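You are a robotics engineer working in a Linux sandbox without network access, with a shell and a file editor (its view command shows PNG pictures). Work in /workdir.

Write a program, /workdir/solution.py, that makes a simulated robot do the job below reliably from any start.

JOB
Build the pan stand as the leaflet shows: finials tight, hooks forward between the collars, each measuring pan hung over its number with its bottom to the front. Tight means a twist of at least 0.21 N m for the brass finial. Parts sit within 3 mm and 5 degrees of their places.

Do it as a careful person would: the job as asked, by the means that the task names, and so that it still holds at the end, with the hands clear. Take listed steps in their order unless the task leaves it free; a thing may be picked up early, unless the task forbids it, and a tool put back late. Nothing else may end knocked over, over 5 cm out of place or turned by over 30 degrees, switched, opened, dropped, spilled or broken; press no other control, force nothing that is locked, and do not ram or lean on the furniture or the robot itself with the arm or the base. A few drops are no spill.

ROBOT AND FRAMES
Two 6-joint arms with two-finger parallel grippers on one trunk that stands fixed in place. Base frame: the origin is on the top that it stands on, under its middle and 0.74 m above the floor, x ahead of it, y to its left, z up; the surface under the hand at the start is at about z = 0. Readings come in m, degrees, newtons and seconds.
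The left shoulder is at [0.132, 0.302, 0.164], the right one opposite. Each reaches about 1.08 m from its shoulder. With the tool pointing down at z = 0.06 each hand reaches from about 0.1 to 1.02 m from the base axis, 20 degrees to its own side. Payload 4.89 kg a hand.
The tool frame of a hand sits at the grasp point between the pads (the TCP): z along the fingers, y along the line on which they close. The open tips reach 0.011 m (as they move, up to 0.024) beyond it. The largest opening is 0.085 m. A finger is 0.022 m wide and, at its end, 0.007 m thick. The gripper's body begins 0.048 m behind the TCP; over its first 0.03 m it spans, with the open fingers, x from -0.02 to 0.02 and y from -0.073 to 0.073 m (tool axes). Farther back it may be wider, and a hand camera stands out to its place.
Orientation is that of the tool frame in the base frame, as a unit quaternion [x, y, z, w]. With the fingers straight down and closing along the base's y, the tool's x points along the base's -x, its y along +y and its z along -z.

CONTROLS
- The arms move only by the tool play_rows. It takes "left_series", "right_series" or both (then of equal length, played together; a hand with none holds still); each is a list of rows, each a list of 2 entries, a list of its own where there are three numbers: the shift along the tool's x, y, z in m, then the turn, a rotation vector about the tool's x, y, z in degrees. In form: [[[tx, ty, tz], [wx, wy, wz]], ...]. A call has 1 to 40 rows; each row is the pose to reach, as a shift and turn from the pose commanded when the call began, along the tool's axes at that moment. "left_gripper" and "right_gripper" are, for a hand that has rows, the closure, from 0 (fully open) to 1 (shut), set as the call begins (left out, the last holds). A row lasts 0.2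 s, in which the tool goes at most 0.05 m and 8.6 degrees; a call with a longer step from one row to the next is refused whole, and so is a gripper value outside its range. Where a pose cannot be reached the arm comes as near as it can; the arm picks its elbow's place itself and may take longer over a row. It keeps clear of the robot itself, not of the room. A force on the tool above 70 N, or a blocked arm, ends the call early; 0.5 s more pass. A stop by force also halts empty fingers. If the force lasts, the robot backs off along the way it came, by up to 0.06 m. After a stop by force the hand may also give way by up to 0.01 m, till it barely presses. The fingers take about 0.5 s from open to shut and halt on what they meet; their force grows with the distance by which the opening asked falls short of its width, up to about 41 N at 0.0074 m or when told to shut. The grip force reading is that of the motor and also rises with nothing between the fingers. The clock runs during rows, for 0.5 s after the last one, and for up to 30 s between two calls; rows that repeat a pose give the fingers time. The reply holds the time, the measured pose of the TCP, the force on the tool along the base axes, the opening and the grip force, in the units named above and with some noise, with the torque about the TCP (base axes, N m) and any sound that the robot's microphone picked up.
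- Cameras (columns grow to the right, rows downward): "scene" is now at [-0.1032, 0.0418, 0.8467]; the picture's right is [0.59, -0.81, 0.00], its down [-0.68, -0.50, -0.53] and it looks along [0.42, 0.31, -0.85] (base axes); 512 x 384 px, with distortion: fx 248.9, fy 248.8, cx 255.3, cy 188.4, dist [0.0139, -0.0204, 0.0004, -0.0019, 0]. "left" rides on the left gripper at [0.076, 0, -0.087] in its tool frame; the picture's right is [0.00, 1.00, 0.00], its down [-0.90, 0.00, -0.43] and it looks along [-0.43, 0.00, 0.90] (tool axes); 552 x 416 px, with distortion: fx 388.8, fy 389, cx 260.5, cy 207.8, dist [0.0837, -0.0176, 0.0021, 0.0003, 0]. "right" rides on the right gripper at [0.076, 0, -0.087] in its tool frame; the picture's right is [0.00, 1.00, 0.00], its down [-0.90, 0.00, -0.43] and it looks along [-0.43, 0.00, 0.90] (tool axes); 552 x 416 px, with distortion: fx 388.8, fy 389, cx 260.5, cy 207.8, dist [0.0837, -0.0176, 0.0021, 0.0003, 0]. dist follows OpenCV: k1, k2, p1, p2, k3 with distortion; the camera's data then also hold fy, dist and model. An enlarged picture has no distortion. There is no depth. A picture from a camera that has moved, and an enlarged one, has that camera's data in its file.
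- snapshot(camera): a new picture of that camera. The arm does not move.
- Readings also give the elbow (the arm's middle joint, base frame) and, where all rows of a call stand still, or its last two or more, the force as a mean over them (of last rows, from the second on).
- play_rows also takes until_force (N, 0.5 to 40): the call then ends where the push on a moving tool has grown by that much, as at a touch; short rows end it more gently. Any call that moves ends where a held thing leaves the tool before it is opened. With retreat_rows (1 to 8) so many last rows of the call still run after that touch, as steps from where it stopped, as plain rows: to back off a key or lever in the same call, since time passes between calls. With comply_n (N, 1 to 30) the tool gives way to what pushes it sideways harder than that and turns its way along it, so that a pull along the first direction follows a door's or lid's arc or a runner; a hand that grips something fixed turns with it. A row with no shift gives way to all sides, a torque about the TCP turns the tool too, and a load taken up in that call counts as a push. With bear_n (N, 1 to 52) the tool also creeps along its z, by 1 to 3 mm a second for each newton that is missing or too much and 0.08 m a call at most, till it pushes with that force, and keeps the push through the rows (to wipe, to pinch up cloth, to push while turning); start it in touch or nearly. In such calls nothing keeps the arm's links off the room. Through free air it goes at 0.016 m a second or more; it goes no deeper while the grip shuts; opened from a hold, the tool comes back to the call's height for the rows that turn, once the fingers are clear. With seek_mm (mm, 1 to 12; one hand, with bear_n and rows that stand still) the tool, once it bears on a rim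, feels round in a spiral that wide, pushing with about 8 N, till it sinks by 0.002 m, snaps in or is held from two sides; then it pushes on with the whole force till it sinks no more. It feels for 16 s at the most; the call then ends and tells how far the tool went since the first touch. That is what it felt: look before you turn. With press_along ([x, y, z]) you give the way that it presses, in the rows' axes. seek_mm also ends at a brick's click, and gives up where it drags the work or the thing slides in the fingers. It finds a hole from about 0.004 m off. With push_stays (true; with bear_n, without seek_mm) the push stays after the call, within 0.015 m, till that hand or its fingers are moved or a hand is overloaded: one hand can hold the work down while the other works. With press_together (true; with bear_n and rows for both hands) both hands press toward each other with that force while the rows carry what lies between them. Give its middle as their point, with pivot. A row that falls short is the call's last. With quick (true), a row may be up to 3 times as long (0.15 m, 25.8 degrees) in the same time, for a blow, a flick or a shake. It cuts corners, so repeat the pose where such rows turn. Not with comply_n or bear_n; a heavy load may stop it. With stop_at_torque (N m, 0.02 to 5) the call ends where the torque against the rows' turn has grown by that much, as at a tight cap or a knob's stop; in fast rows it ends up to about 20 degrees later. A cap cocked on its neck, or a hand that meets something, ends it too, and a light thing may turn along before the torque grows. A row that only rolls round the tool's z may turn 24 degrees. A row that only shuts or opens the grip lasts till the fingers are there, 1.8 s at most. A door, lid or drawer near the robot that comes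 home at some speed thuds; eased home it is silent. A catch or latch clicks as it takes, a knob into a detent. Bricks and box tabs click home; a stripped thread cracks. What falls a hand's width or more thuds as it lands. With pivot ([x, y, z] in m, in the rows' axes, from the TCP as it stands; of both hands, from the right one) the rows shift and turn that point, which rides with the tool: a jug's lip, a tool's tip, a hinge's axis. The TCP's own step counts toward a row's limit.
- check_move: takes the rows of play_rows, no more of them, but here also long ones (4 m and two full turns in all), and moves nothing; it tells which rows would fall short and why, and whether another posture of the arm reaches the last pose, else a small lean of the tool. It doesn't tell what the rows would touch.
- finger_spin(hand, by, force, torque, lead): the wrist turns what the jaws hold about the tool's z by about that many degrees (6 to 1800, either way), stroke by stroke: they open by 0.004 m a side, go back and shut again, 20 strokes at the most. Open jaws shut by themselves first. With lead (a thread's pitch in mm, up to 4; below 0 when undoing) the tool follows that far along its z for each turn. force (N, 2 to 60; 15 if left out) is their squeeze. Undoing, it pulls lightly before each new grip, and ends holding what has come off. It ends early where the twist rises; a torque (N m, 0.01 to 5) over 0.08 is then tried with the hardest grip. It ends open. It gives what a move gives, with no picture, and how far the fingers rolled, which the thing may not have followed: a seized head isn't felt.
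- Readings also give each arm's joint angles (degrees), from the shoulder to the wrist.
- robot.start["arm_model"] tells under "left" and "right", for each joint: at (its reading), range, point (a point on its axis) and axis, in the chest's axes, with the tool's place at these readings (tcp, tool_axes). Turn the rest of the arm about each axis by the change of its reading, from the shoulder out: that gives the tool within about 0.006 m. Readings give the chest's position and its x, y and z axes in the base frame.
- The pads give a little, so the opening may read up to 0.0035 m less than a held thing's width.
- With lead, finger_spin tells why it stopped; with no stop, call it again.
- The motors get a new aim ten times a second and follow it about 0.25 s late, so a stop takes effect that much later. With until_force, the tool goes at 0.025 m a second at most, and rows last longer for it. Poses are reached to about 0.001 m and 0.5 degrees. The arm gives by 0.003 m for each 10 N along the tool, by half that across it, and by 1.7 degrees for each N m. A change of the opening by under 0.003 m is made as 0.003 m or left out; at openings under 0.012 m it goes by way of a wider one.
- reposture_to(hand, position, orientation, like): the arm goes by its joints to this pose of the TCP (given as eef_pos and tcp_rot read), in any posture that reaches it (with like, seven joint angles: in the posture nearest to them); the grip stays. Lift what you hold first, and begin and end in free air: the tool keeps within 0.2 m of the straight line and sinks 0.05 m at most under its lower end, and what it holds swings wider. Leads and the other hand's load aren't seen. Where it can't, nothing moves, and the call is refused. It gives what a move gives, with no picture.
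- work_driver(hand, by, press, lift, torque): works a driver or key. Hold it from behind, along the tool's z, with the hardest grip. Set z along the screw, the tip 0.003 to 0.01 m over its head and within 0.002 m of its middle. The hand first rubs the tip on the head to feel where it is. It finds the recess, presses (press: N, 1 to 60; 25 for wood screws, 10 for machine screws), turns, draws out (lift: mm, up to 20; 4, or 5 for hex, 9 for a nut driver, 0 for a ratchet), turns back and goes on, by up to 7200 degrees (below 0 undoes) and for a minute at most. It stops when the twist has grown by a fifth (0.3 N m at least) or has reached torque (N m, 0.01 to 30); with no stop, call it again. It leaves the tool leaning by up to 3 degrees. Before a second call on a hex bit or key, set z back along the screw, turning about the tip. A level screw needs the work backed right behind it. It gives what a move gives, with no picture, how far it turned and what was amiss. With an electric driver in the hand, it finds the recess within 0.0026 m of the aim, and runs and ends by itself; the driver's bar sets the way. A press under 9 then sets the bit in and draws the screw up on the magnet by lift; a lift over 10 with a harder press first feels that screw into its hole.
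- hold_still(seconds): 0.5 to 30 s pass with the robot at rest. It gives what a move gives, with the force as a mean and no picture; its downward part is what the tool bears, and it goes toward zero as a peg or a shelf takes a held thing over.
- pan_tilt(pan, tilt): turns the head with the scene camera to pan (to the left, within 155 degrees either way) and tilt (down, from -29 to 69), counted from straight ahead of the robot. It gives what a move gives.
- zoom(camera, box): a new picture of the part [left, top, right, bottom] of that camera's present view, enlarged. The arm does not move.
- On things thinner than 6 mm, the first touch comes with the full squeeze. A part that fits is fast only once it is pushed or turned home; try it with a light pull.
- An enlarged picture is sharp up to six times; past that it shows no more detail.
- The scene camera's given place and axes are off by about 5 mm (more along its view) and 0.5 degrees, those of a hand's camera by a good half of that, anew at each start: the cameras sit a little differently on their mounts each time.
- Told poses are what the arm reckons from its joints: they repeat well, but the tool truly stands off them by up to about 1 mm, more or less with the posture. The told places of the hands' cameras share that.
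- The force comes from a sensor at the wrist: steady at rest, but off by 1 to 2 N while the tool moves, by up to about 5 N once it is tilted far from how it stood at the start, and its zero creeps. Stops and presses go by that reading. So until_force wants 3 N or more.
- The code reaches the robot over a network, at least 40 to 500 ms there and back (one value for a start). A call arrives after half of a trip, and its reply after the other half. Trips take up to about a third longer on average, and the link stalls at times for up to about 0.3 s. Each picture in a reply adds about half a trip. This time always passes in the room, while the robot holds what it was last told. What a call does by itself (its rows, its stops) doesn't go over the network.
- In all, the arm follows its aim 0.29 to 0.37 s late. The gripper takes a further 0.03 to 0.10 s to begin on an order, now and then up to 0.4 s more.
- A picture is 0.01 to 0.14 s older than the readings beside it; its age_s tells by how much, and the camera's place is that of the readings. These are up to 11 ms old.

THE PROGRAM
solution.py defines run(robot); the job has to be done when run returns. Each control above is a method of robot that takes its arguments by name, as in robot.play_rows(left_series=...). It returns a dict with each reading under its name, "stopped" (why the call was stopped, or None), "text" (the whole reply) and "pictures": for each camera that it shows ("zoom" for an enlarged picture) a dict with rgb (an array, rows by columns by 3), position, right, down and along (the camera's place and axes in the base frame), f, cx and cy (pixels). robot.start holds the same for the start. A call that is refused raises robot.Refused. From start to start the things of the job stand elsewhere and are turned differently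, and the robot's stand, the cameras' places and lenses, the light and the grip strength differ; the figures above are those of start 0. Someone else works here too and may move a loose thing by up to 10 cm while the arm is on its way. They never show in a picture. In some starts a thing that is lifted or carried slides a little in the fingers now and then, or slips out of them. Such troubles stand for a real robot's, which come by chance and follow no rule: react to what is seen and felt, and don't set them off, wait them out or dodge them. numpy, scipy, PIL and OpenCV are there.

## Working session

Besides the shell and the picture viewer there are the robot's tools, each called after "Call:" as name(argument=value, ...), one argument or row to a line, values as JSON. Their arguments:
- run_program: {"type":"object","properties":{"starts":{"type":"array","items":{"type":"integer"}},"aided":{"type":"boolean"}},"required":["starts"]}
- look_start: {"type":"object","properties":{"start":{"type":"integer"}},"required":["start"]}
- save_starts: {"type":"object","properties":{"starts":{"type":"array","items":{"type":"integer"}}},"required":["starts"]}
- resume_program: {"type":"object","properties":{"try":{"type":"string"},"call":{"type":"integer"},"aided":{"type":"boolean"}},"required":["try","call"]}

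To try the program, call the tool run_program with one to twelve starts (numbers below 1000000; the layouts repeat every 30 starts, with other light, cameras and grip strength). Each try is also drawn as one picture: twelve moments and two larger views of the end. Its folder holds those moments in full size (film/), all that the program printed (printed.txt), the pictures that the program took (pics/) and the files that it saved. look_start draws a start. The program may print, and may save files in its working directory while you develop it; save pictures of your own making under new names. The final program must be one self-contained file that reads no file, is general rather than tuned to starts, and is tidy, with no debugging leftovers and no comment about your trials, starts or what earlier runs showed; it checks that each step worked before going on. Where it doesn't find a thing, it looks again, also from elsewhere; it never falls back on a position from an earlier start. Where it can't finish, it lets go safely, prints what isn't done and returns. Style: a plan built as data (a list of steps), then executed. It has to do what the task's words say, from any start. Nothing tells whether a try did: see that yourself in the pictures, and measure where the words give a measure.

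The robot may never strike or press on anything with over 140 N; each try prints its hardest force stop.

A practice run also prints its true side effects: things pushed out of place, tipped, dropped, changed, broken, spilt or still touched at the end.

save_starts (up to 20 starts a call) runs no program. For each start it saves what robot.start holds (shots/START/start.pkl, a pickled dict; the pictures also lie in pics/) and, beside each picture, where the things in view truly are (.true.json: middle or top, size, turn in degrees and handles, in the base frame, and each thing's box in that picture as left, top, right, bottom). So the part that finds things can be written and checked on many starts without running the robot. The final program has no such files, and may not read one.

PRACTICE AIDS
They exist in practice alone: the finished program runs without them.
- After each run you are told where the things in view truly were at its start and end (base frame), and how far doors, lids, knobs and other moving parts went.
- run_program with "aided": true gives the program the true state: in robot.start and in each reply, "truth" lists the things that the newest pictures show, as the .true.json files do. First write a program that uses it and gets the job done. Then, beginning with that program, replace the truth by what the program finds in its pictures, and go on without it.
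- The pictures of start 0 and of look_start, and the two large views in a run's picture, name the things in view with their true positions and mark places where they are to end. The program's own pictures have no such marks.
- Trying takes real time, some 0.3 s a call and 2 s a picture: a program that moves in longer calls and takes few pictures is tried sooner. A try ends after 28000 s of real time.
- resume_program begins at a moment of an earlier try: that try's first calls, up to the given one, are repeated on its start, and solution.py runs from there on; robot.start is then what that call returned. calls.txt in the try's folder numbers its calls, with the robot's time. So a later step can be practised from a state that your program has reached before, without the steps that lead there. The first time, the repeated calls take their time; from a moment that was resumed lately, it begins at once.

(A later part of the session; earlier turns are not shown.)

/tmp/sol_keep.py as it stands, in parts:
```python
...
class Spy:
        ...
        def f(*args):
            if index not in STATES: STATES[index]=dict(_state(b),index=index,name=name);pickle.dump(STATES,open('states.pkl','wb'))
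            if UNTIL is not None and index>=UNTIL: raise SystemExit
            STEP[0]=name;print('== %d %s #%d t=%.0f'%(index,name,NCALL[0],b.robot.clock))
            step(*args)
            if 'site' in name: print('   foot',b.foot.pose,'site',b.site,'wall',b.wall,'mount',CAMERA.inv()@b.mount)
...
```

Call:
run_program(
  starts=[225,226,227,228,229,230,231,232,233,234,235,236],
)

```text
start 225: the program ran to its end; ended at 1233 s after 511 calls; force stops 0; side effects: none; picture: runs/050_start225/film.png
truly, at the start (base frame, m): limestone foot middle [0.266, 0.522, 0.024], turned 90.0 degrees; square brass post middle [0.28, 0.125, 0.123], turned 87.0 degrees; square brass post middle [0.285, 0.225, 0.123], turned 87.0 degrees; collared brass rail middle [0.459, 0.517, 0.025], turned 95.0 degrees; saddle hook middle [0.393, 0.097, 0.049], turned 87.0 degrees; saddle hook middle [0.396, 0.145, 0.049], turned 87.0 degrees; saddle hook middle [0.398, 0.193, 0.049], turned 87.0 degrees; saddle hook middle [0.401, 0.241, 0.049], turned 87.0 degrees; tiny measuring pan middle [0.302, 0.821, 0.024], turned -89.0 degrees; small measuring pan middle [0.459, 0.923, 0.026], turned -89.0 degrees; medium measuring pan middle [0.301, 0.921, 0.028], turned -89.0 degrees; large measuring pan middle [0.46, 0.823, 0.029], turned -89.0 degrees; brass finial middle [0.451, 0.129, 0.027], turned 19.0 degrees; brass finial middle [0.464, 0.227, 0.027], turned 4.0 degrees; pan board middle [0.378, 0.872, 0.006], turned 91.0 degrees; hook board middle [0.382, 0.17, 0.037], turned 87.0 degrees
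truly, at the end (base frame, m): limestone foot middle [0.338, 0.528, 0.024], turned 97.0 degrees; square brass post middle [0.319, 0.687, 0.132], turned 95.0 degrees; square brass post middle [0.357, 0.369, 0.132], turned 95.0 degrees; collared brass rail middle [0.338, 0.528, 0.228], turned 97.0 degrees; saddle hook middle [0.338, 0.638, 0.211], turned 97.0 degrees; saddle hook middle [0.347, 0.566, 0.211], turned 97.0 degrees; saddle hook middle [0.356, 0.494, 0.211], turned 97.0 degrees; saddle hook middle [0.365, 0.422, 0.211], turned 97.0 degrees; tiny measuring pan middle [0.374, 0.423, 0.143], turned -83.0 degrees; small measuring pan middle [0.364, 0.495, 0.139], turned -83.0 degrees; medium measuring pan middle [0.355, 0.567, 0.136], turned -83.0 degrees; large measuring pan middle [0.345, 0.638, 0.133], turned -83.0 degrees; brass finial middle [0.319, 0.687, 0.25], turned -10.0 degrees; brass finial middle [0.357, 0.369, 0.25], turned -50.0 degrees; rail board middle [0.459, 0.517, 0.009], turned 95.0 degrees
The pan stand is built.

start 226: the program ran to its end; ended at 1325 s after 517 calls; force stops 0; side effects: none; picture: runs/050_start226/film.png
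truly, at the start (base frame, m): limestone foot middle [0.247, 0.568, 0.024], turned 90.0 degrees; square brass post middle [0.234, 0.185, 0.123], turned 87.0 degrees; square brass post middle [0.239, 0.285, 0.123], turned 87.0 degrees; collared brass rail middle [0.457, 0.572, 0.025], turned 85.0 degrees; saddle hook middle [0.347, 0.158, 0.049], turned 87.0 degrees; saddle hook middle [0.35, 0.206, 0.049], turned 87.0 degrees; saddle hook middle [0.352, 0.254, 0.049], turned 87.0 degrees; saddle hook middle [0.354, 0.302, 0.049], turned 87.0 degrees; small measuring pan middle [0.412, 0.965, 0.026], turned -92.0 degrees; large measuring pan middle [0.408, 0.865, 0.029], turned -92.0 degrees; brass finial middle [0.429, 0.176, 0.027], turned 87.0 degrees; brass finial middle [0.433, 0.276, 0.027], turned 87.0 degrees; hook board middle [0.336, 0.23, 0.037], turned 87.0 degrees; rail board middle [0.457, 0.572, 0.009], turned 85.0 degrees
truly, at the end (base frame, m): limestone foot middle [0.304, 0.568, 0.024], turned 93.0 degrees; square brass post middle [0.295, 0.727, 0.132], turned 92.0 degrees; square brass post middle [0.313, 0.408, 0.132], turned 91.0 degrees; collared brass rail middle [0.303, 0.567, 0.228], turned 93.0 degrees; saddle hook middle [0.31, 0.675, 0.211], turned 93.0 degrees; saddle hook middle [0.314, 0.605, 0.211], turned 93.0 degrees; saddle hook middle [0.318, 0.531, 0.211], turned 93.0 degrees; saddle hook middle [0.322, 0.459, 0.211], turned 93.0 degrees; tiny measuring pan middle [0.33, 0.46, 0.143], turned -86.0 degrees; small measuring pan middle [0.326, 0.532, 0.139], turned -87.0 degrees; medium measuring pan middle [0.323, 0.606, 0.136], turned -87.0 degrees; large measuring pan middle [0.319, 0.676, 0.133], turned -87.0 degrees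; brass finial middle [0.295, 0.727, 0.25], turned 62.0 degrees; brass finial middle [0.313, 0.408, 0.25], turned 61.0 degrees; rail board middle [0.457, 0.572, 0.009], turned 85.0 degrees
post 1: the post 1 is not where it was
The pan stand is built.

start 227: the program ran to its end; ended at 12244 s after 3309 calls; force stops 0; side effects: none; picture: runs/050_start227/film.png
truly, at the start (base frame, m): limestone foot middle [0.287, 0.462, 0.024], turned 94.0 degrees; square brass post middle [0.294, 0.076, 0.123], turned 93.0 degrees; square brass post middle [0.288, 0.176, 0.123], turned 93.0 degrees; collared brass rail middle [0.532, 0.468, 0.009], turned 88.0 degrees; saddle hook middle [0.409, 0.061, 0.049], turned 93.0 degrees; saddle hook middle [0.407, 0.108, 0.049], turned 93.0 degrees; saddle hook middle [0.404, 0.156, 0.049], turned 93.0 degrees; saddle hook middle [0.401, 0.204, 0.049], turned 93.0 degrees; tiny measuring pan middle [0.299, 0.761, 0.024], turned -89.0 degrees; small measuring pan middle [0.455, 0.865, 0.026], turned -89.0 degrees; medium measuring pan middle [0.297, 0.861, 0.028], turned -89.0 degrees; large measuring pan middle [0.457, 0.765, 0.029], turned -89.0 degrees; brass finial middle [0.477, 0.072, 0.027], turned -11.0 degrees; brass finial middle [0.483, 0.187, 0.027], turned 93.0 degrees; hook board middle [0.391, 0.132, 0.037], turned 93.0 degrees; pan board middle [0.375, 0.813, 0.006], turned 91.0 degrees
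truly, at the end (base frame, m): limestone foot middle [0.344, 0.48, 0.024], turned 98.0 degrees; square brass post middle [0.323, 0.638, 0.132], turned 96.0 degrees; square brass post middle [0.366, 0.321, 0.132], turned 96.0 degrees; collared brass rail middle [0.344, 0.48, 0.228], turned 98.0 degrees; saddle hook middle [0.353, 0.517, 0.211], turned 98.0 degrees; tiny measuring pan middle [0.38, 0.376, 0.143], turned -82.0 degrees; medium measuring pan middle [0.361, 0.519, 0.136], turned -82.0 degrees; large measuring pan middle [0.434, 0.816, 0.034], turned 92.0 degrees; brass finial middle [0.323, 0.638, 0.25], turned -36.0 degrees; brass finial middle [0.366, 0.321, 0.25], turned 67.0 degrees; rail board middle [0.47, 0.463, 0.009], turned 90.0 degrees
80 ml pan: the fingers did not get round the 80 ml pan
80 ml pan: the fingers did not get round the 80 ml pan
80 ml pan: the fingers did not get round the 80 ml pan
80 ml pan: the fingers did not get round the 80 ml pan
80 ml pan: the fingers did not get round the 80 ml pan
80 ml pan: the fingers did not get round the 80 ml pan
80 ml pan: the fingers did not get round the 80 ml pan
80 ml pan: the fingers did not get round the 80 ml pan
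80 ml pan: the fingers did not get round the 80 ml pan
80 ml pan: the fingers did not get round the 80 ml pan
80 ml pan: the fingers did not get round the 80 ml pan
80 ml pan: the fingers did not get round the 80 ml pan
80 ml pan: the fingers did not get round the 80 ml pan
80 ml pan: the fingers did not get round the 80 ml pan
80 ml pan: the fingers did not get round the 80 ml pan
80 ml pan: the fingers did not get round the 80 ml pan
Not done: 80 ml pan

start 228: the program ran to its end; ended at 1353 s after 573 calls; force stops 0; side effects: none; picture: runs/050_start228/film.png
truly, at the start (base frame, m): limestone foot middle [0.244, 0.57, 0.024], turned 92.0 degrees; square brass post middle [0.255, 0.192, 0.123], turned 82.0 degrees; square brass post middle [0.269, 0.29, 0.123], turned 82.0 degrees; collared brass rail middle [0.433, 0.626, 0.024], turned 122.0 degrees; saddle hook middle [0.365, 0.153, 0.049], turned 82.0 degrees; saddle hook middle [0.372, 0.201, 0.049], turned 82.0 degrees; saddle hook middle [0.379, 0.248, 0.049], turned 82.0 degrees; saddle hook middle [0.386, 0.296, 0.049], turned 82.0 degrees; tiny measuring pan middle [0.249, 0.873, 0.024], turned -90.0 degrees; small measuring pan middle [0.407, 0.973, 0.026], turned -90.0 degrees; medium measuring pan middle [0.249, 0.973, 0.028], turned -90.0 degrees; large measuring pan middle [0.407, 0.873, 0.029], turned -90.0 degrees; brass finial middle [0.43, 0.154, 0.027], turned 75.0 degrees; brass finial middle [0.45, 0.244, 0.027], turned 75.0 degrees; pan board middle [0.326, 0.923, 0.006], turned 90.0 degrees; hook board middle [0.361, 0.226, 0.037], turned 82.0 degrees
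truly, at the end (base frame, m): limestone foot middle [0.301, 0.568, 0.024], turned 95.0 degrees; square brass post middle [0.287, 0.727, 0.132], turned 94.0 degrees; square brass post middle [0.315, 0.408, 0.132], turned 93.0 degrees; collared brass rail middle [0.302, 0.568, 0.228], turned 95.0 degrees; saddle hook middle [0.306, 0.677, 0.211], turned 95.0 degrees; saddle hook middle [0.312, 0.606, 0.211], turned 95.0 degrees; saddle hook middle [0.318, 0.535, 0.211], turned 95.0 degrees; saddle hook middle [0.324, 0.461, 0.211], turned 95.0 degrees; tiny measuring pan middle [0.333, 0.46, 0.143], turned -85.0 degrees; small measuring pan middle [0.326, 0.536, 0.139], turned -85.0 degrees; medium measuring pan middle [0.321, 0.607, 0.136], turned -85.0 degrees; large measuring pan middle [0.313, 0.677, 0.132], turned -85.0 degrees; brass finial middle [0.288, 0.728, 0.25], turned 47.0 degrees; brass finial middle [0.315, 0.408, 0.25], turned 50.0 degrees; rail board middle [0.416, 0.568, 0.009], turned 91.0 degrees
25 ml pan: the 25 ml pan is not where it was
The pan stand is built.

start 229: the program ran to its end; ended at 1380 s after 553 calls; force stops 0; side effects: none; picture: runs/050_start229/film.png
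truly, at the start (base frame, m): limestone foot middle [0.289, 0.414, 0.024], turned 82.0 degrees; square brass post middle [0.285, 0.035, 0.123], turned 90.0 degrees; square brass post middle [0.285, 0.135, 0.123], turned 90.0 degrees; collared brass rail middle [0.497, 0.411, 0.025], turned 84.0 degrees; saddle hook middle [0.399, 0.013, 0.049], turned 90.0 degrees; saddle hook middle [0.399, 0.061, 0.049], turned 90.0 degrees; saddle hook middle [0.399, 0.109, 0.049], turned 90.0 degrees; saddle hook middle [0.399, 0.157, 0.049], turned 90.0 degrees; tiny measuring pan middle [0.308, 0.696, 0.024], turned -85.0 degrees; small measuring pan middle [0.457, 0.809, 0.026], turned -85.0 degrees; large measuring pan middle [0.465, 0.709, 0.029], turned -85.0 degrees; brass finial middle [0.48, 0.035, 0.027], turned 90.0 degrees; brass finial middle [0.48, 0.135, 0.027], turned 90.0 degrees; rail board middle [0.497, 0.411, 0.009], turned 84.0 degrees; pan board middle [0.38, 0.752, 0.006], turned 95.0 degrees; hook board middle [0.385, 0.085, 0.037], turned 90.0 degrees
truly, at the end (base frame, m): limestone foot middle [0.361, 0.414, 0.024], turned 86.0 degrees; square brass post middle [0.373, 0.573, 0.132], turned 84.0 degrees; square brass post middle [0.35, 0.254, 0.132], turned 84.0 degrees; collared brass rail middle [0.361, 0.414, 0.228], turned 86.0 degrees; saddle hook middle [0.383, 0.521, 0.211], turned 86.0 degrees; saddle hook middle [0.377, 0.45, 0.211], turned 86.0 degrees; saddle hook middle [0.372, 0.378, 0.211], turned 86.0 degrees; saddle hook middle [0.367, 0.305, 0.211], turned 86.0 degrees; tiny measuring pan middle [0.375, 0.304, 0.143], turned -94.0 degrees; small measuring pan middle [0.381, 0.378, 0.139], turned -94.0 degrees; medium measuring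 pan middle [0.385, 0.449, 0.136], turned -94.0 degrees; large measuring pan middle [0.391, 0.521, 0.133], turned -94.0 degrees; brass finial middle [0.373, 0.573, 0.25], turned 61.0 degrees; brass finial middle [0.35, 0.254, 0.25], turned 66.0 degrees; rail board middle [0.497, 0.411, 0.009], turned 84.0 degrees
post 1: the post 1 does not go into its place
80 ml pan: the 80 ml pan is not where it was
The pan stand is built.

start 230: the program ran to its end; ended at 1503 s after 579 calls; force stops 0; side effects: none; picture: runs/050_start230/film.png
truly, at the start (base frame, m): limestone foot middle [0.3, 0.564, 0.024], turned 84.0 degrees; square brass post middle [0.308, 0.162, 0.123], turned 93.0 degrees; square brass post middle [0.304, 0.262, 0.123], turned 92.0 degrees; collared brass rail middle [0.457, 0.6, 0.024], turned -86.0 degrees; saddle hook middle [0.423, 0.146, 0.049], turned 93.0 degrees; saddle hook middle [0.419, 0.242, 0.049], turned 93.0 degrees; saddle hook middle [0.416, 0.29, 0.049], turned 93.0 degrees; tiny measuring pan middle [0.298, 0.85, 0.024], turned -90.0 degrees; small measuring pan middle [0.456, 0.95, 0.026], turned -90.0 degrees; large measuring pan middle [0.456, 0.85, 0.029], turned -90.0 degrees; brass finial middle [0.518, 0.166, 0.027], turned 167.0 degrees; brass finial middle [0.498, 0.272, 0.027], turned 93.0 degrees; rail board middle [0.475, 0.561, 0.009], turned 80.0 degrees; hook board middle [0.405, 0.217, 0.037], turned 93.0 degrees
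truly, at the end (base frame, m): limestone foot middle [0.357, 0.582, 0.024], turned 85.0 degrees; square brass post middle [0.371, 0.741, 0.132], turned 83.0 degrees; square brass post middle [0.343, 0.422, 0.132], turned 83.0 degrees; collared brass rail middle [0.357, 0.582, 0.228], turned -95.0 degrees; saddle hook middle [0.38, 0.688, 0.211], turned 85.0 degrees; saddle hook middle [0.373, 0.617, 0.211], turned 85.0 degrees; saddle hook middle [0.367, 0.544, 0.211], turned 85.0 degrees; saddle hook middle [0.361, 0.473, 0.211], turned 85.0 degrees; tiny measuring pan middle [0.369, 0.472, 0.143], turned -95.0 degrees; small measuring pan middle [0.376, 0.543, 0.139], turned -95.0 degrees; medium measuring pan middle [0.381, 0.616, 0.136], turned -95.0 degrees; large measuring pan middle [0.389, 0.687, 0.133], turned -95.0 degrees; brass finial middle [0.371, 0.741, 0.25], turned 140.0 degrees; brass finial middle [0.344, 0.423, 0.25], turned 72.0 degrees; rail board middle [0.477, 0.561, 0.009], turned 80.0 degrees
60 ml pan: what was held has slipped out of the fingers
The pan stand is built.

start 231: the program ran to its end; ended at 1429 s after 562 calls; force stops 0; side effects: none; picture: runs/050_start231/film.png
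truly, at the start (base frame, m): limestone foot middle [0.292, 0.409, 0.024], turned 95.0 degrees; square brass post middle [0.304, 0.014, 0.123], turned 93.0 degrees; square brass post middle [0.298, 0.114, 0.123], turned 93.0 degrees; collared brass rail middle [0.471, 0.404, 0.023], turned -117.0 degrees; saddle hook middle [0.419, -0.001, 0.049], turned 93.0 degrees; saddle hook middle [0.416, 0.047, 0.049], turned 93.0 degrees; saddle hook middle [0.414, 0.095, 0.049], turned 93.0 degrees; saddle hook middle [0.411, 0.143, 0.049], turned 93.0 degrees; small measuring pan middle [0.462, 0.796, 0.026], turned -93.0 degrees; large measuring pan middle [0.457, 0.697, 0.029], turned -93.0 degrees; brass finial middle [0.499, 0.026, 0.027], turned 93.0 degrees; brass finial middle [0.492, 0.126, 0.027], turned 93.0 degrees; hook board middle [0.401, 0.07, 0.037], turned 93.0 degrees; rail board middle [0.494, 0.417, 0.009], turned 81.0 degrees; pan board middle [0.378, 0.751, 0.006], turned 87.0 degrees
truly, at the end (base frame, m): limestone foot middle [0.378, 0.396, 0.024], turned 83.0 degrees; square brass post middle [0.397, 0.555, 0.132], turned 81.0 degrees; square brass post middle [0.359, 0.238, 0.132], turned 82.0 degrees; collared brass rail middle [0.379, 0.396, 0.228], turned -97.0 degrees; saddle hook middle [0.405, 0.503, 0.211], turned 83.0 degrees; saddle hook middle [0.396, 0.43, 0.211], turned 83.0 degrees; saddle hook middle [0.388, 0.358, 0.211], turned 83.0 degrees; saddle hook middle [0.379, 0.286, 0.211], turned 83.0 degrees; tiny measuring pan middle [0.388, 0.285, 0.143], turned -97.0 degrees; small measuring pan middle [0.396, 0.357, 0.139], turned -98.0 degrees; medium measuring pan middle [0.405, 0.429, 0.136], turned -97.0 degrees; large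 measuring pan middle [0.414, 0.502, 0.133], turned -97.0 degrees; brass finial middle [0.397, 0.555, 0.25], turned 65.0 degrees; brass finial middle [0.359, 0.238, 0.25], turned 67.0 degrees; rail board middle [0.494, 0.417, 0.009], turned 81.0 degrees; hook board middle [0.401, 0.07, 0.037], turned 93.0 degrees
post 1: the post 1 does not go into its place
The pan stand is built.

start 232: the program ran to its end; ended at 1640 s after 653 calls; force stops 0; side effects: none; picture: runs/050_start232/film.png
truly, at the start (base frame, m): square brass post middle [0.233, 0.173, 0.123], turned 88.0 degrees; square brass post middle [0.237, 0.273, 0.123], turned 88.0 degrees; collared brass rail middle [0.423, 0.631, 0.025], turned 75.0 degrees; saddle hook middle [0.346, 0.147, 0.049], turned 88.0 degrees; saddle hook middle [0.348, 0.195, 0.049], turned 88.0 degrees; saddle hook middle [0.35, 0.243, 0.049], turned 88.0 degrees; saddle hook middle [0.352, 0.291, 0.049], turned 88.0 degrees; brass finial middle [0.438, 0.184, 0.027], turned -92.0 degrees; brass finial middle [0.432, 0.266, 0.027], turned 88.0 degrees; rail board middle [0.434, 0.567, 0.009], turned 90.0 degrees; hook board middle [0.335, 0.219, 0.037], turned 88.0 degrees
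truly, at the end (base frame, m): limestone foot middle [0.308, 0.572, 0.024], turned 92.0 degrees; square brass post middle [0.304, 0.732, 0.132], turned 90.0 degrees; square brass post middle [0.313, 0.412, 0.132], turned 90.0 degrees; collared brass rail middle [0.308, 0.572, 0.228], turned 92.0 degrees; saddle hook middle [0.318, 0.68, 0.211], turned 92.0 degrees; saddle hook middle [0.32, 0.609, 0.211], turned 92.0 degrees; saddle hook middle [0.323, 0.536, 0.211], turned 92.0 degrees; saddle hook middle [0.325, 0.464, 0.211], turned 92.0 degrees; tiny measuring pan middle [0.333, 0.463, 0.143], turned -88.0 degrees; small measuring pan middle [0.331, 0.536, 0.139], turned -88.0 degrees; medium measuring pan middle [0.329, 0.61, 0.136], turned -89.0 degrees; large measuring pan middle [0.327, 0.681, 0.133], turned -88.0 degrees; brass finial middle [0.304, 0.732, 0.25], turned -119.0 degrees; brass finial middle [0.313, 0.412, 0.25], turned 84.0 degrees; rail board middle [0.435, 0.567, 0.009], turned 90.0 degrees
finial 2: what was held has slipped out of the fingers
finial 2: what was held has slipped out of the fingers
The pan stand is built.

start 233: the program ran to its end; ended at 1375 s after 525 calls; force stops 0; side effects: none; picture: runs/050_start233/film.png
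truly, at the start (base frame, m): limestone foot middle [0.279, 0.406, 0.024], turned 88.0 degrees; square brass post middle [0.287, 0.022, 0.123], turned 84.0 degrees; square brass post middle [0.298, 0.121, 0.123], turned 84.0 degrees; collared brass rail middle [0.533, 0.453, 0.009], turned -91.0 degrees; saddle hook middle [0.399, -0.013, 0.049], turned 84.0 degrees; saddle hook middle [0.404, 0.035, 0.049], turned 84.0 degrees; saddle hook middle [0.409, 0.083, 0.049], turned 84.0 degrees; saddle hook middle [0.414, 0.131, 0.049], turned 84.0 degrees; tiny measuring pan middle [0.306, 0.709, 0.024], turned -86.0 degrees; small measuring pan middle [0.457, 0.819, 0.026], turned -86.0 degrees; medium measuring pan middle [0.299, 0.809, 0.028], turned -86.0 degrees; large measuring pan middle [0.463, 0.72, 0.029], turned -86.0 degrees; brass finial middle [0.46, -0.005, 0.027], turned -133.0 degrees; brass finial middle [0.492, 0.1, 0.027], turned 84.0 degrees; hook board middle [0.392, 0.061, 0.037], turned 84.0 degrees; pan board middle [0.379, 0.764, 0.006], turned 94.0 degrees
truly, at the end (base frame, m): limestone foot middle [0.342, 0.406, 0.024], turned 93.0 degrees; square brass post middle [0.333, 0.566, 0.132], turned 92.0 degrees; square brass post middle [0.351, 0.246, 0.132], turned 92.0 degrees; collared brass rail middle [0.342, 0.406, 0.228], turned -86.0 degrees; saddle hook middle [0.349, 0.515, 0.211], turned 94.0 degrees; saddle hook middle [0.353, 0.444, 0.211], turned 94.0 degrees; saddle hook middle [0.358, 0.37, 0.211], turned 94.0 degrees; saddle hook middle [0.362, 0.299, 0.211], turned 94.0 degrees; tiny measuring pan middle [0.371, 0.299, 0.143], turned -86.0 degrees; small measuring pan middle [0.366, 0.371, 0.139], turned -86.0 degrees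; medium measuring pan middle [0.362, 0.444, 0.136], turned -86.0 degrees; large measuring pan middle [0.356, 0.516, 0.133], turned -86.0 degrees; brass finial middle [0.333, 0.566, 0.25], turned -155.0 degrees; brass finial middle [0.352, 0.246, 0.25], turned 57.0 degrees; rail board middle [0.479, 0.418, 0.009], turned 90.0 degrees
The pan stand is built.

start 234: the program ran to its end; ended at 1622 s after 585 calls; force stops 0; side effects: none; picture: runs/050_start234/film.png
truly, at the start (base frame, m): limestone foot middle [0.258, 0.375, 0.024], turned 88.0 degrees; square brass post middle [0.239, -0.023, 0.123], turned 91.0 degrees; square brass post middle [0.237, 0.077, 0.123], turned 91.0 degrees; collared brass rail middle [0.445, 0.363, 0.025], turned 93.0 degrees; saddle hook middle [0.353, -0.044, 0.049], turned 91.0 degrees; saddle hook middle [0.353, 0.004, 0.049], turned 91.0 degrees; saddle hook middle [0.352, 0.052, 0.049], turned 91.0 degrees; saddle hook middle [0.352, 0.1, 0.049], turned 91.0 degrees; large measuring pan middle [0.406, 0.67, 0.029], turned -90.0 degrees; brass finial middle [0.434, -0.021, 0.027], turned 91.0 degrees; brass finial middle [0.432, 0.079, 0.027], turned 91.0 degrees; hook board middle [0.338, 0.028, 0.037], turned 91.0 degrees; rail board middle [0.445, 0.363, 0.009], turned 93.0 degrees; pan board middle [0.325, 0.72, 0.006], turned 90.0 degrees
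truly, at the end (base frame, m): limestone foot middle [0.305, 0.375, 0.024], turned 88.0 degrees; square brass post middle [0.311, 0.534, 0.132], turned 86.0 degrees; square brass post middle [0.3, 0.215, 0.132], turned 86.0 degrees; collared brass rail middle [0.306, 0.375, 0.228], turned 88.0 degrees; saddle hook middle [0.324, 0.483, 0.211], turned 88.0 degrees; saddle hook middle [0.321, 0.411, 0.211], turned 88.0 degrees; saddle hook middle [0.318, 0.338, 0.211], turned 88.0 degrees; saddle hook middle [0.315, 0.267, 0.211], turned 88.0 degrees; tiny measuring pan middle [0.324, 0.267, 0.143], turned -92.0 degrees; small measuring pan middle [0.327, 0.338, 0.139], turned -92.0 degrees; medium measuring pan middle [0.33, 0.411, 0.136], turned -92.0 degrees; large measuring pan middle [0.333, 0.483, 0.133], turned -92.0 degrees; brass finial middle [0.312, 0.534, 0.25], turned 79.0 degrees; brass finial middle [0.3, 0.215, 0.25], turned 63.0 degrees; rail board middle [0.445, 0.363, 0.009], turned 93.0 degrees
finial 1: what was held has slipped out of the fingers
40 ml pan: the 40 ml pan is not where it was
The pan stand is built.

start 235: the program ran to its end; ended at 1362 s after 583 calls; force stops 0; side effects: none; picture: runs/050_start235/film.png
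truly, at the start (base frame, m): limestone foot middle [0.231, 0.423, 0.024], turned 95.0 degrees; square brass post middle [0.248, 0.034, 0.123], turned 89.0 degrees; square brass post middle [0.249, 0.134, 0.123], turned 89.0 degrees; collared brass rail middle [0.458, 0.403, 0.027], turned 90.0 degrees; saddle hook middle [0.361, 0.01, 0.049], turned 89.0 degrees; saddle hook middle [0.362, 0.058, 0.049], turned 89.0 degrees; saddle hook middle [0.363, 0.106, 0.049], turned 89.0 degrees; saddle hook middle [0.364, 0.154, 0.049], turned 89.0 degrees; large measuring pan middle [0.406, 0.7, 0.029], turned -90.0 degrees; brass finial middle [0.442, 0.03, 0.027], turned 89.0 degrees; brass finial middle [0.444, 0.13, 0.027], turned 89.0 degrees; rail board middle [0.436, 0.429, 0.009], turned 93.0 degrees; hook board middle [0.348, 0.082, 0.037], turned 89.0 degrees; pan board middle [0.325, 0.75, 0.006], turned 90.0 degrees
truly, at the end (base frame, m): limestone foot middle [0.301, 0.428, 0.024], turned 91.0 degrees; square brass post middle [0.299, 0.589, 0.132], turned 89.0 degrees; square brass post middle [0.304, 0.268, 0.132], turned 89.0 degrees; collared brass rail middle [0.302, 0.428, 0.228], turned 91.0 degrees; saddle hook middle [0.314, 0.537, 0.211], turned 91.0 degrees; saddle hook middle [0.315, 0.465, 0.211], turned 91.0 degrees; saddle hook middle [0.316, 0.391, 0.211], turned 91.0 degrees; saddle hook middle [0.317, 0.32, 0.211], turned 91.0 degrees; tiny measuring pan middle [0.326, 0.319, 0.143], turned -87.0 degrees; small measuring pan middle [0.324, 0.392, 0.139], turned -89.0 degrees; medium measuring pan middle [0.324, 0.465, 0.136], turned -89.0 degrees; large measuring pan middle [0.322, 0.537, 0.133], turned -89.0 degrees; brass finial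 middle [0.3, 0.589, 0.25], turned 63.0 degrees; brass finial middle [0.304, 0.268, 0.25], turned 177.0 degrees; rail board middle [0.436, 0.429, 0.009], turned 93.0 degrees
finial 2: what was held has slipped out of the fingers
finial 2: what was held has slipped out of the fingers
The pan stand is built.

start 236: the program ran to its end; ended at 4125 s after 1212 calls; force stops 0; side effects: ps hook1 on the floor; picture: runs/050_start236/film.png
truly, at the start (base frame, m): limestone foot middle [0.223, 0.471, 0.024], turned 88.0 degrees; square brass post middle [0.25, 0.065, 0.123], turned 83.0 degrees; square brass post middle [0.261, 0.164, 0.123], turned 83.0 degrees; collared brass rail middle [0.452, 0.481, 0.022], turned 111.0 degrees; saddle hook middle [0.361, 0.03, 0.049], turned 83.0 degrees; saddle hook middle [0.366, 0.077, 0.049], turned 83.0 degrees; saddle hook middle [0.372, 0.125, 0.049], turned 83.0 degrees; saddle hook middle [0.378, 0.173, 0.049], turned 83.0 degrees; tiny measuring pan middle [0.248, 0.75, 0.024], turned -90.0 degrees; small measuring pan middle [0.406, 0.85, 0.026], turned -90.0 degrees; large measuring pan middle [0.406, 0.75, 0.029], turned -90.0 degrees; brass finial middle [0.443, 0.042, 0.027], turned 83.0 degrees; brass finial middle [0.443, 0.16, 0.027], turned 115.0 degrees; hook board middle [0.355, 0.103, 0.037], turned 83.0 degrees; rail board middle [0.42, 0.462, 0.009], turned 92.0 degrees; pan board middle [0.325, 0.8, 0.006], turned 90.0 degrees
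truly, at the end (base frame, m): limestone foot middle [0.31, 0.47, 0.024], turned 91.0 degrees; square brass post middle [0.308, 0.63, 0.132], turned 89.0 degrees; square brass post middle [0.312, 0.311, 0.132], turned 89.0 degrees; collared brass rail middle [0.31, 0.471, 0.228], turned 91.0 degrees; saddle hook middle [0.322, 0.579, 0.211], turned 91.0 degrees; tiny measuring pan middle [0.334, 0.362, 0.143], turned -89.0 degrees; medium measuring pan middle [0.248, 0.85, 0.028], turned -90.0 degrees; large measuring pan middle [0.329, 0.579, 0.133], turned -89.0 degrees; brass finial middle [0.309, 0.63, 0.25], turned 44.0 degrees; brass finial middle [0.312, 0.311, 0.25], turned 93.0 degrees; rail board middle [0.42, 0.462, 0.009], turned 92.0 degrees
finial 1: what was held has slipped out of the fingers
hook 3: what was held has slipped out of the fingers
hook 3: what was held has slipped out of the fingers
hook 3: what was held has slipped out of the fingers
hook 3: the hook 2 is not to be found
hook 3: the hook 2 is not to be found
hook 3: the hook 2 is not to be found
hook 3: the hook 2 is not to be found
hook 3: the hook 2 is not to be found
hook 4: what was held has slipped out of the fingers
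60 ml pan: the hook 2 is not to be found
60 ml pan: the hook 2 is not to be found
60 ml pan: the hook 2 is not to be found
60 ml pan: the hook 2 is not to be found
60 ml pan: the hook 2 is not to be found
60 ml pan: the hook 2 is not to be found
60 ml pan: the hook 2 is not to be found
60 ml pan: the hook 2 is not to be found
60 ml pan: the hook 2 is not to be found
60 ml pan: the hook 2 is not to be found
Not done: hook 3, 60 ml pan
```

```bash
cd /workdir/runs/050_start227; ls; ls pics | wc -l; head -c 600 calls.txt; echo; sed -n '470,560p' calls.txt | cut -c1-150
```

```text
calls.txt
film
film.png
pics
printed.txt
solution.py
1300
1 5.5 s play_rows
2 8.3 s pan_tilt
3 8.3 s snapshot
4 11.1 s pan_tilt
5 17.0 s play_rows
6 17.0 s snapshot
7 20.4 s play_rows
8 20.4 s snapshot
9 25.5 s play_rows
10 25.5 s snapshot
11 29.1 s play_rows
12 29.1 s snapshot
13 52.2 s play_rows
14 52.3 s snapshot
15 58.5 s play_rows
16 58.5 s snapshot
17 60.9 s play_rows
18 61.0 s snapshot
19 66.6 s play_rows
20 66.6 s snapshot
21 72.5 s play_rows
22 72.5 s snapshot
23 75.7 s play_rows
24 75.7 s snapshot
25 85.0 s play_rows
26 85.1 s snapshot
27 86.6 s play_rows
28 86.7 s snapshot
29 87.9 s play_rows
30 90.2 s play_rows
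31 91.6 s play_rows
32 95.3
470 1165.2 s snapshot
471 1167.8 s play_rows
472 1170.1 s play_rows
473 1172.2 s play_rows
474 1173.4 s play_rows
475 1175.5 s play_rows
476 1184.3 s play_rows
477 1187.9 s play_rows
478 1189.4 s play_rows
479 1191.2 s play_rows
480 1192.3 s play_rows
481 1194.7 s play_rows
482 1196.1 s play_rows
483 1198.6 s play_rows
484 1200.4 s play_rows
485 1202.7 s play_rows
486 1203.8 s play_rows
487 1203.8 s zoom
488 1206.2 s play_rows
489 1206.2 s zoom
490 1209.8 s play_rows
491 1210.8 s play_rows
492 1210.9 s zoom
493 1249.4 s play_rows
494 1250.4 s play_rows
495 1250.5 s snapshot
496 1253.1 s play_rows
497 1255.4 s play_rows
498 1257.4 s play_rows
499 1258.7 s play_rows
500 1260.8 s play_rows
501 1270.2 s play_rows
502 1278.9 s play_rows
503 1280.3 s play_rows
504 1281.4 s play_rows
505 1282.9 s play_rows
506 1284.7 s play_rows
507 1285.8 s play_rows
508 1287.9 s play_rows
509 1289.4 s play_rows
510 1291.9 s play_rows
511 1293.7 s play_rows
512 1302.4 s play_rows
513 1302.5 s zoom
514 1306.3 s play_rows
515 1306.3 s zoom
516 1311.1 s play_rows
517 1311.2 s zoom
518 1349.8 s play_rows
519 1350.9 s play_rows
520 1351.0 s snapshot
521 1353.6 s play_rows
522 1355.9 s play_rows
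523 1357.4 s play_rows
524 1358.7 s play_rows
525 1360.7 s play_rows
526 1369.9 s play_rows
527 1378.5 s play_rows
528 1380.0 s play_rows
529 1381.1 s play_rows
530 1382.5 s play_rows
531 1384.4 s play_rows
532 1385.4 s play_rows
533 1387.7 s play_rows
534 1389.2 s play_rows
535 1391.7 s play_rows
536 1393.5 s play_rows
537 1402.2 s play_rows
538 1403.3 s play_rows
539 1403.3 s zoom
540 1405.7 s play_rows
541 1405.7 s zoom
542 1409.3 s play_rows
543 1410.4 s play_rows
544 1411.4 s play_rows
545 1412.5 s play_rows
546 1412.5 s zoom
547 1451.2 s play_rows
548 1451.3 s snapshot
549 1453.9 s play_rows
550 1456.2 s play_rows
551 1457.6 s play_rows
552 1458.9 s play_rows
553 1461.0 s play_rows
554 1470.5 s play_rows
555 1479.2 s play_rows
556 1480.9 s play_rows
557 1481.9 s play_rows
558 1483.4 s play_rows
559 1485.2 s play_rows
560 1486.3 s play_rows
```

View /workdir/runs/050_start227/film.png

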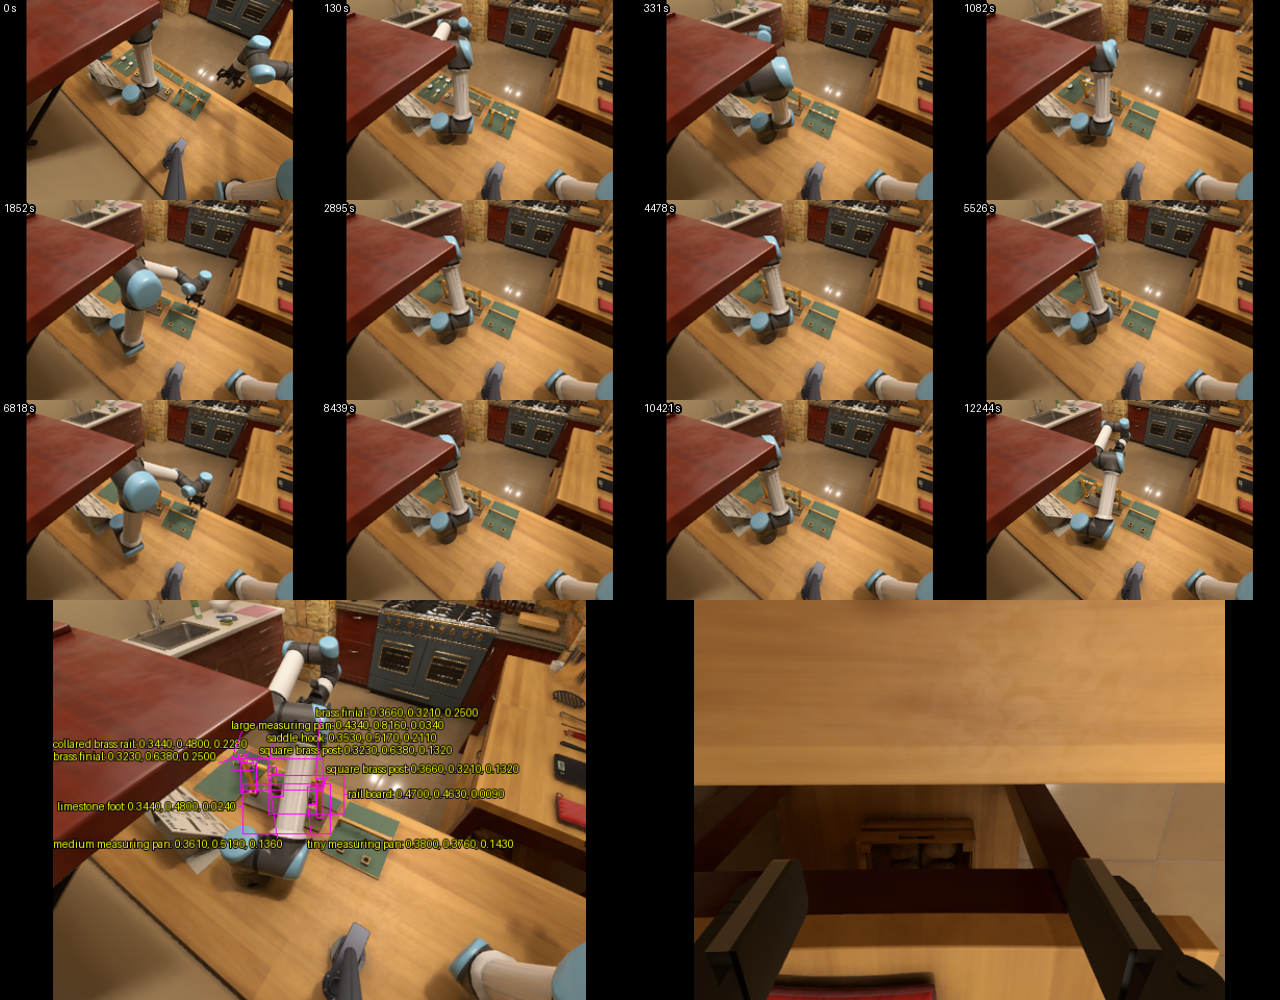

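```bash
cd /workdir/runs/050_start227; ls pics | sed -n '105,150p' | tr '\n' ' '; sed -n '425,470p' calls.txt | grep -v play_rows | tr '\n' ';'; python3 - <<'E'
import glob,cv2,numpy as np,re
fs=sorted(glob.glob('pics/*.png')+glob.glob('pics/*.jpg'),key=lambda f:int(re.findall(r'\d+',f.split('/')[-1])[0]))
calls=[l.split() for l in open('calls.txt')]
pc=[int(c[0]) for c in calls if c[-1] in('snapshot','zoom')]
print(len(fs),len(pc),fs[:5])
k=[i for i,c in enumerate(pc) if c>=440][0]
print(k,pc[k:k+16])
off=len(fs)-len(pc)
ims=[cv2.resize(cv2.imread(f),(368,277)) for f in fs[k+off:k+off+16]]
for im,c in zip(ims,pc[k:]): cv2.putText(im,str(c),(5,20),0,0.7,(0,255,255),2)
cv2.imwrite('/workdir/pics/a.png',np.vstack([np.hstack(ims[i:i+4]) for i in range(0,16,4)]))
E
```

```text
109_left.json 109_left.png 1116_zoom.json 1116_zoom.png 1118_zoom.json 1118_zoom.png 111_left.json 111_left.png 1120_zoom.json 1120_zoom.png 1123_left.json 1123_left.png 113_left.json 113_left.png 1142_zoom.json 1142_zoom.png 1144_zoom.json 1144_zoom.png 1146_zoom.json 1146_zoom.png 1150_left.json 1150_left.png 1168_zoom.json 1168_zoom.png 1170_zoom.json 1170_zoom.png 1172_zoom.json 1172_zoom.png 1175_left.json 1175_left.png 117_left.json 117_left.png 1192_zoom.json 1192_zoom.png 1194_zoom.json 1194_zoom.png 1196_zoom.json 1196_zoom.png 1199_left.json 1199_left.png 119_left.json 119_left.png 1216_zoom.json 1216_zoom.png 1218_zoom.json 1218_zoom.png 427 1062.0 s snapshot;428 1062.1 s zoom;430 1064.8 s snapshot;431 1064.9 s zoom;439 1079.2 s snapshot;441 1082.0 s snapshot;442 1082.2 s zoom;444 1088.6 s snapshot;446 1090.3 s snapshot;453 1107.6 s snapshot;454 1107.7 s zoom;456 1110.2 s snapshot;457 1110.3 s zoom;465 1124.8 s snapshot;467 1127.6 s snapshot;468 1127.7 s zoom;470 1165.2 s snapshot;650 647 ['pics/000_scene.png',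 'pics/000_left.png', 'pics/000_right.png', 'pics/004_scene.png', 'pics/008_left.png']
155 [441, 442, 444, 446, 453, 454, 456, 457, 465, 467, 468, 470, 487, 489, 492, 495]
```

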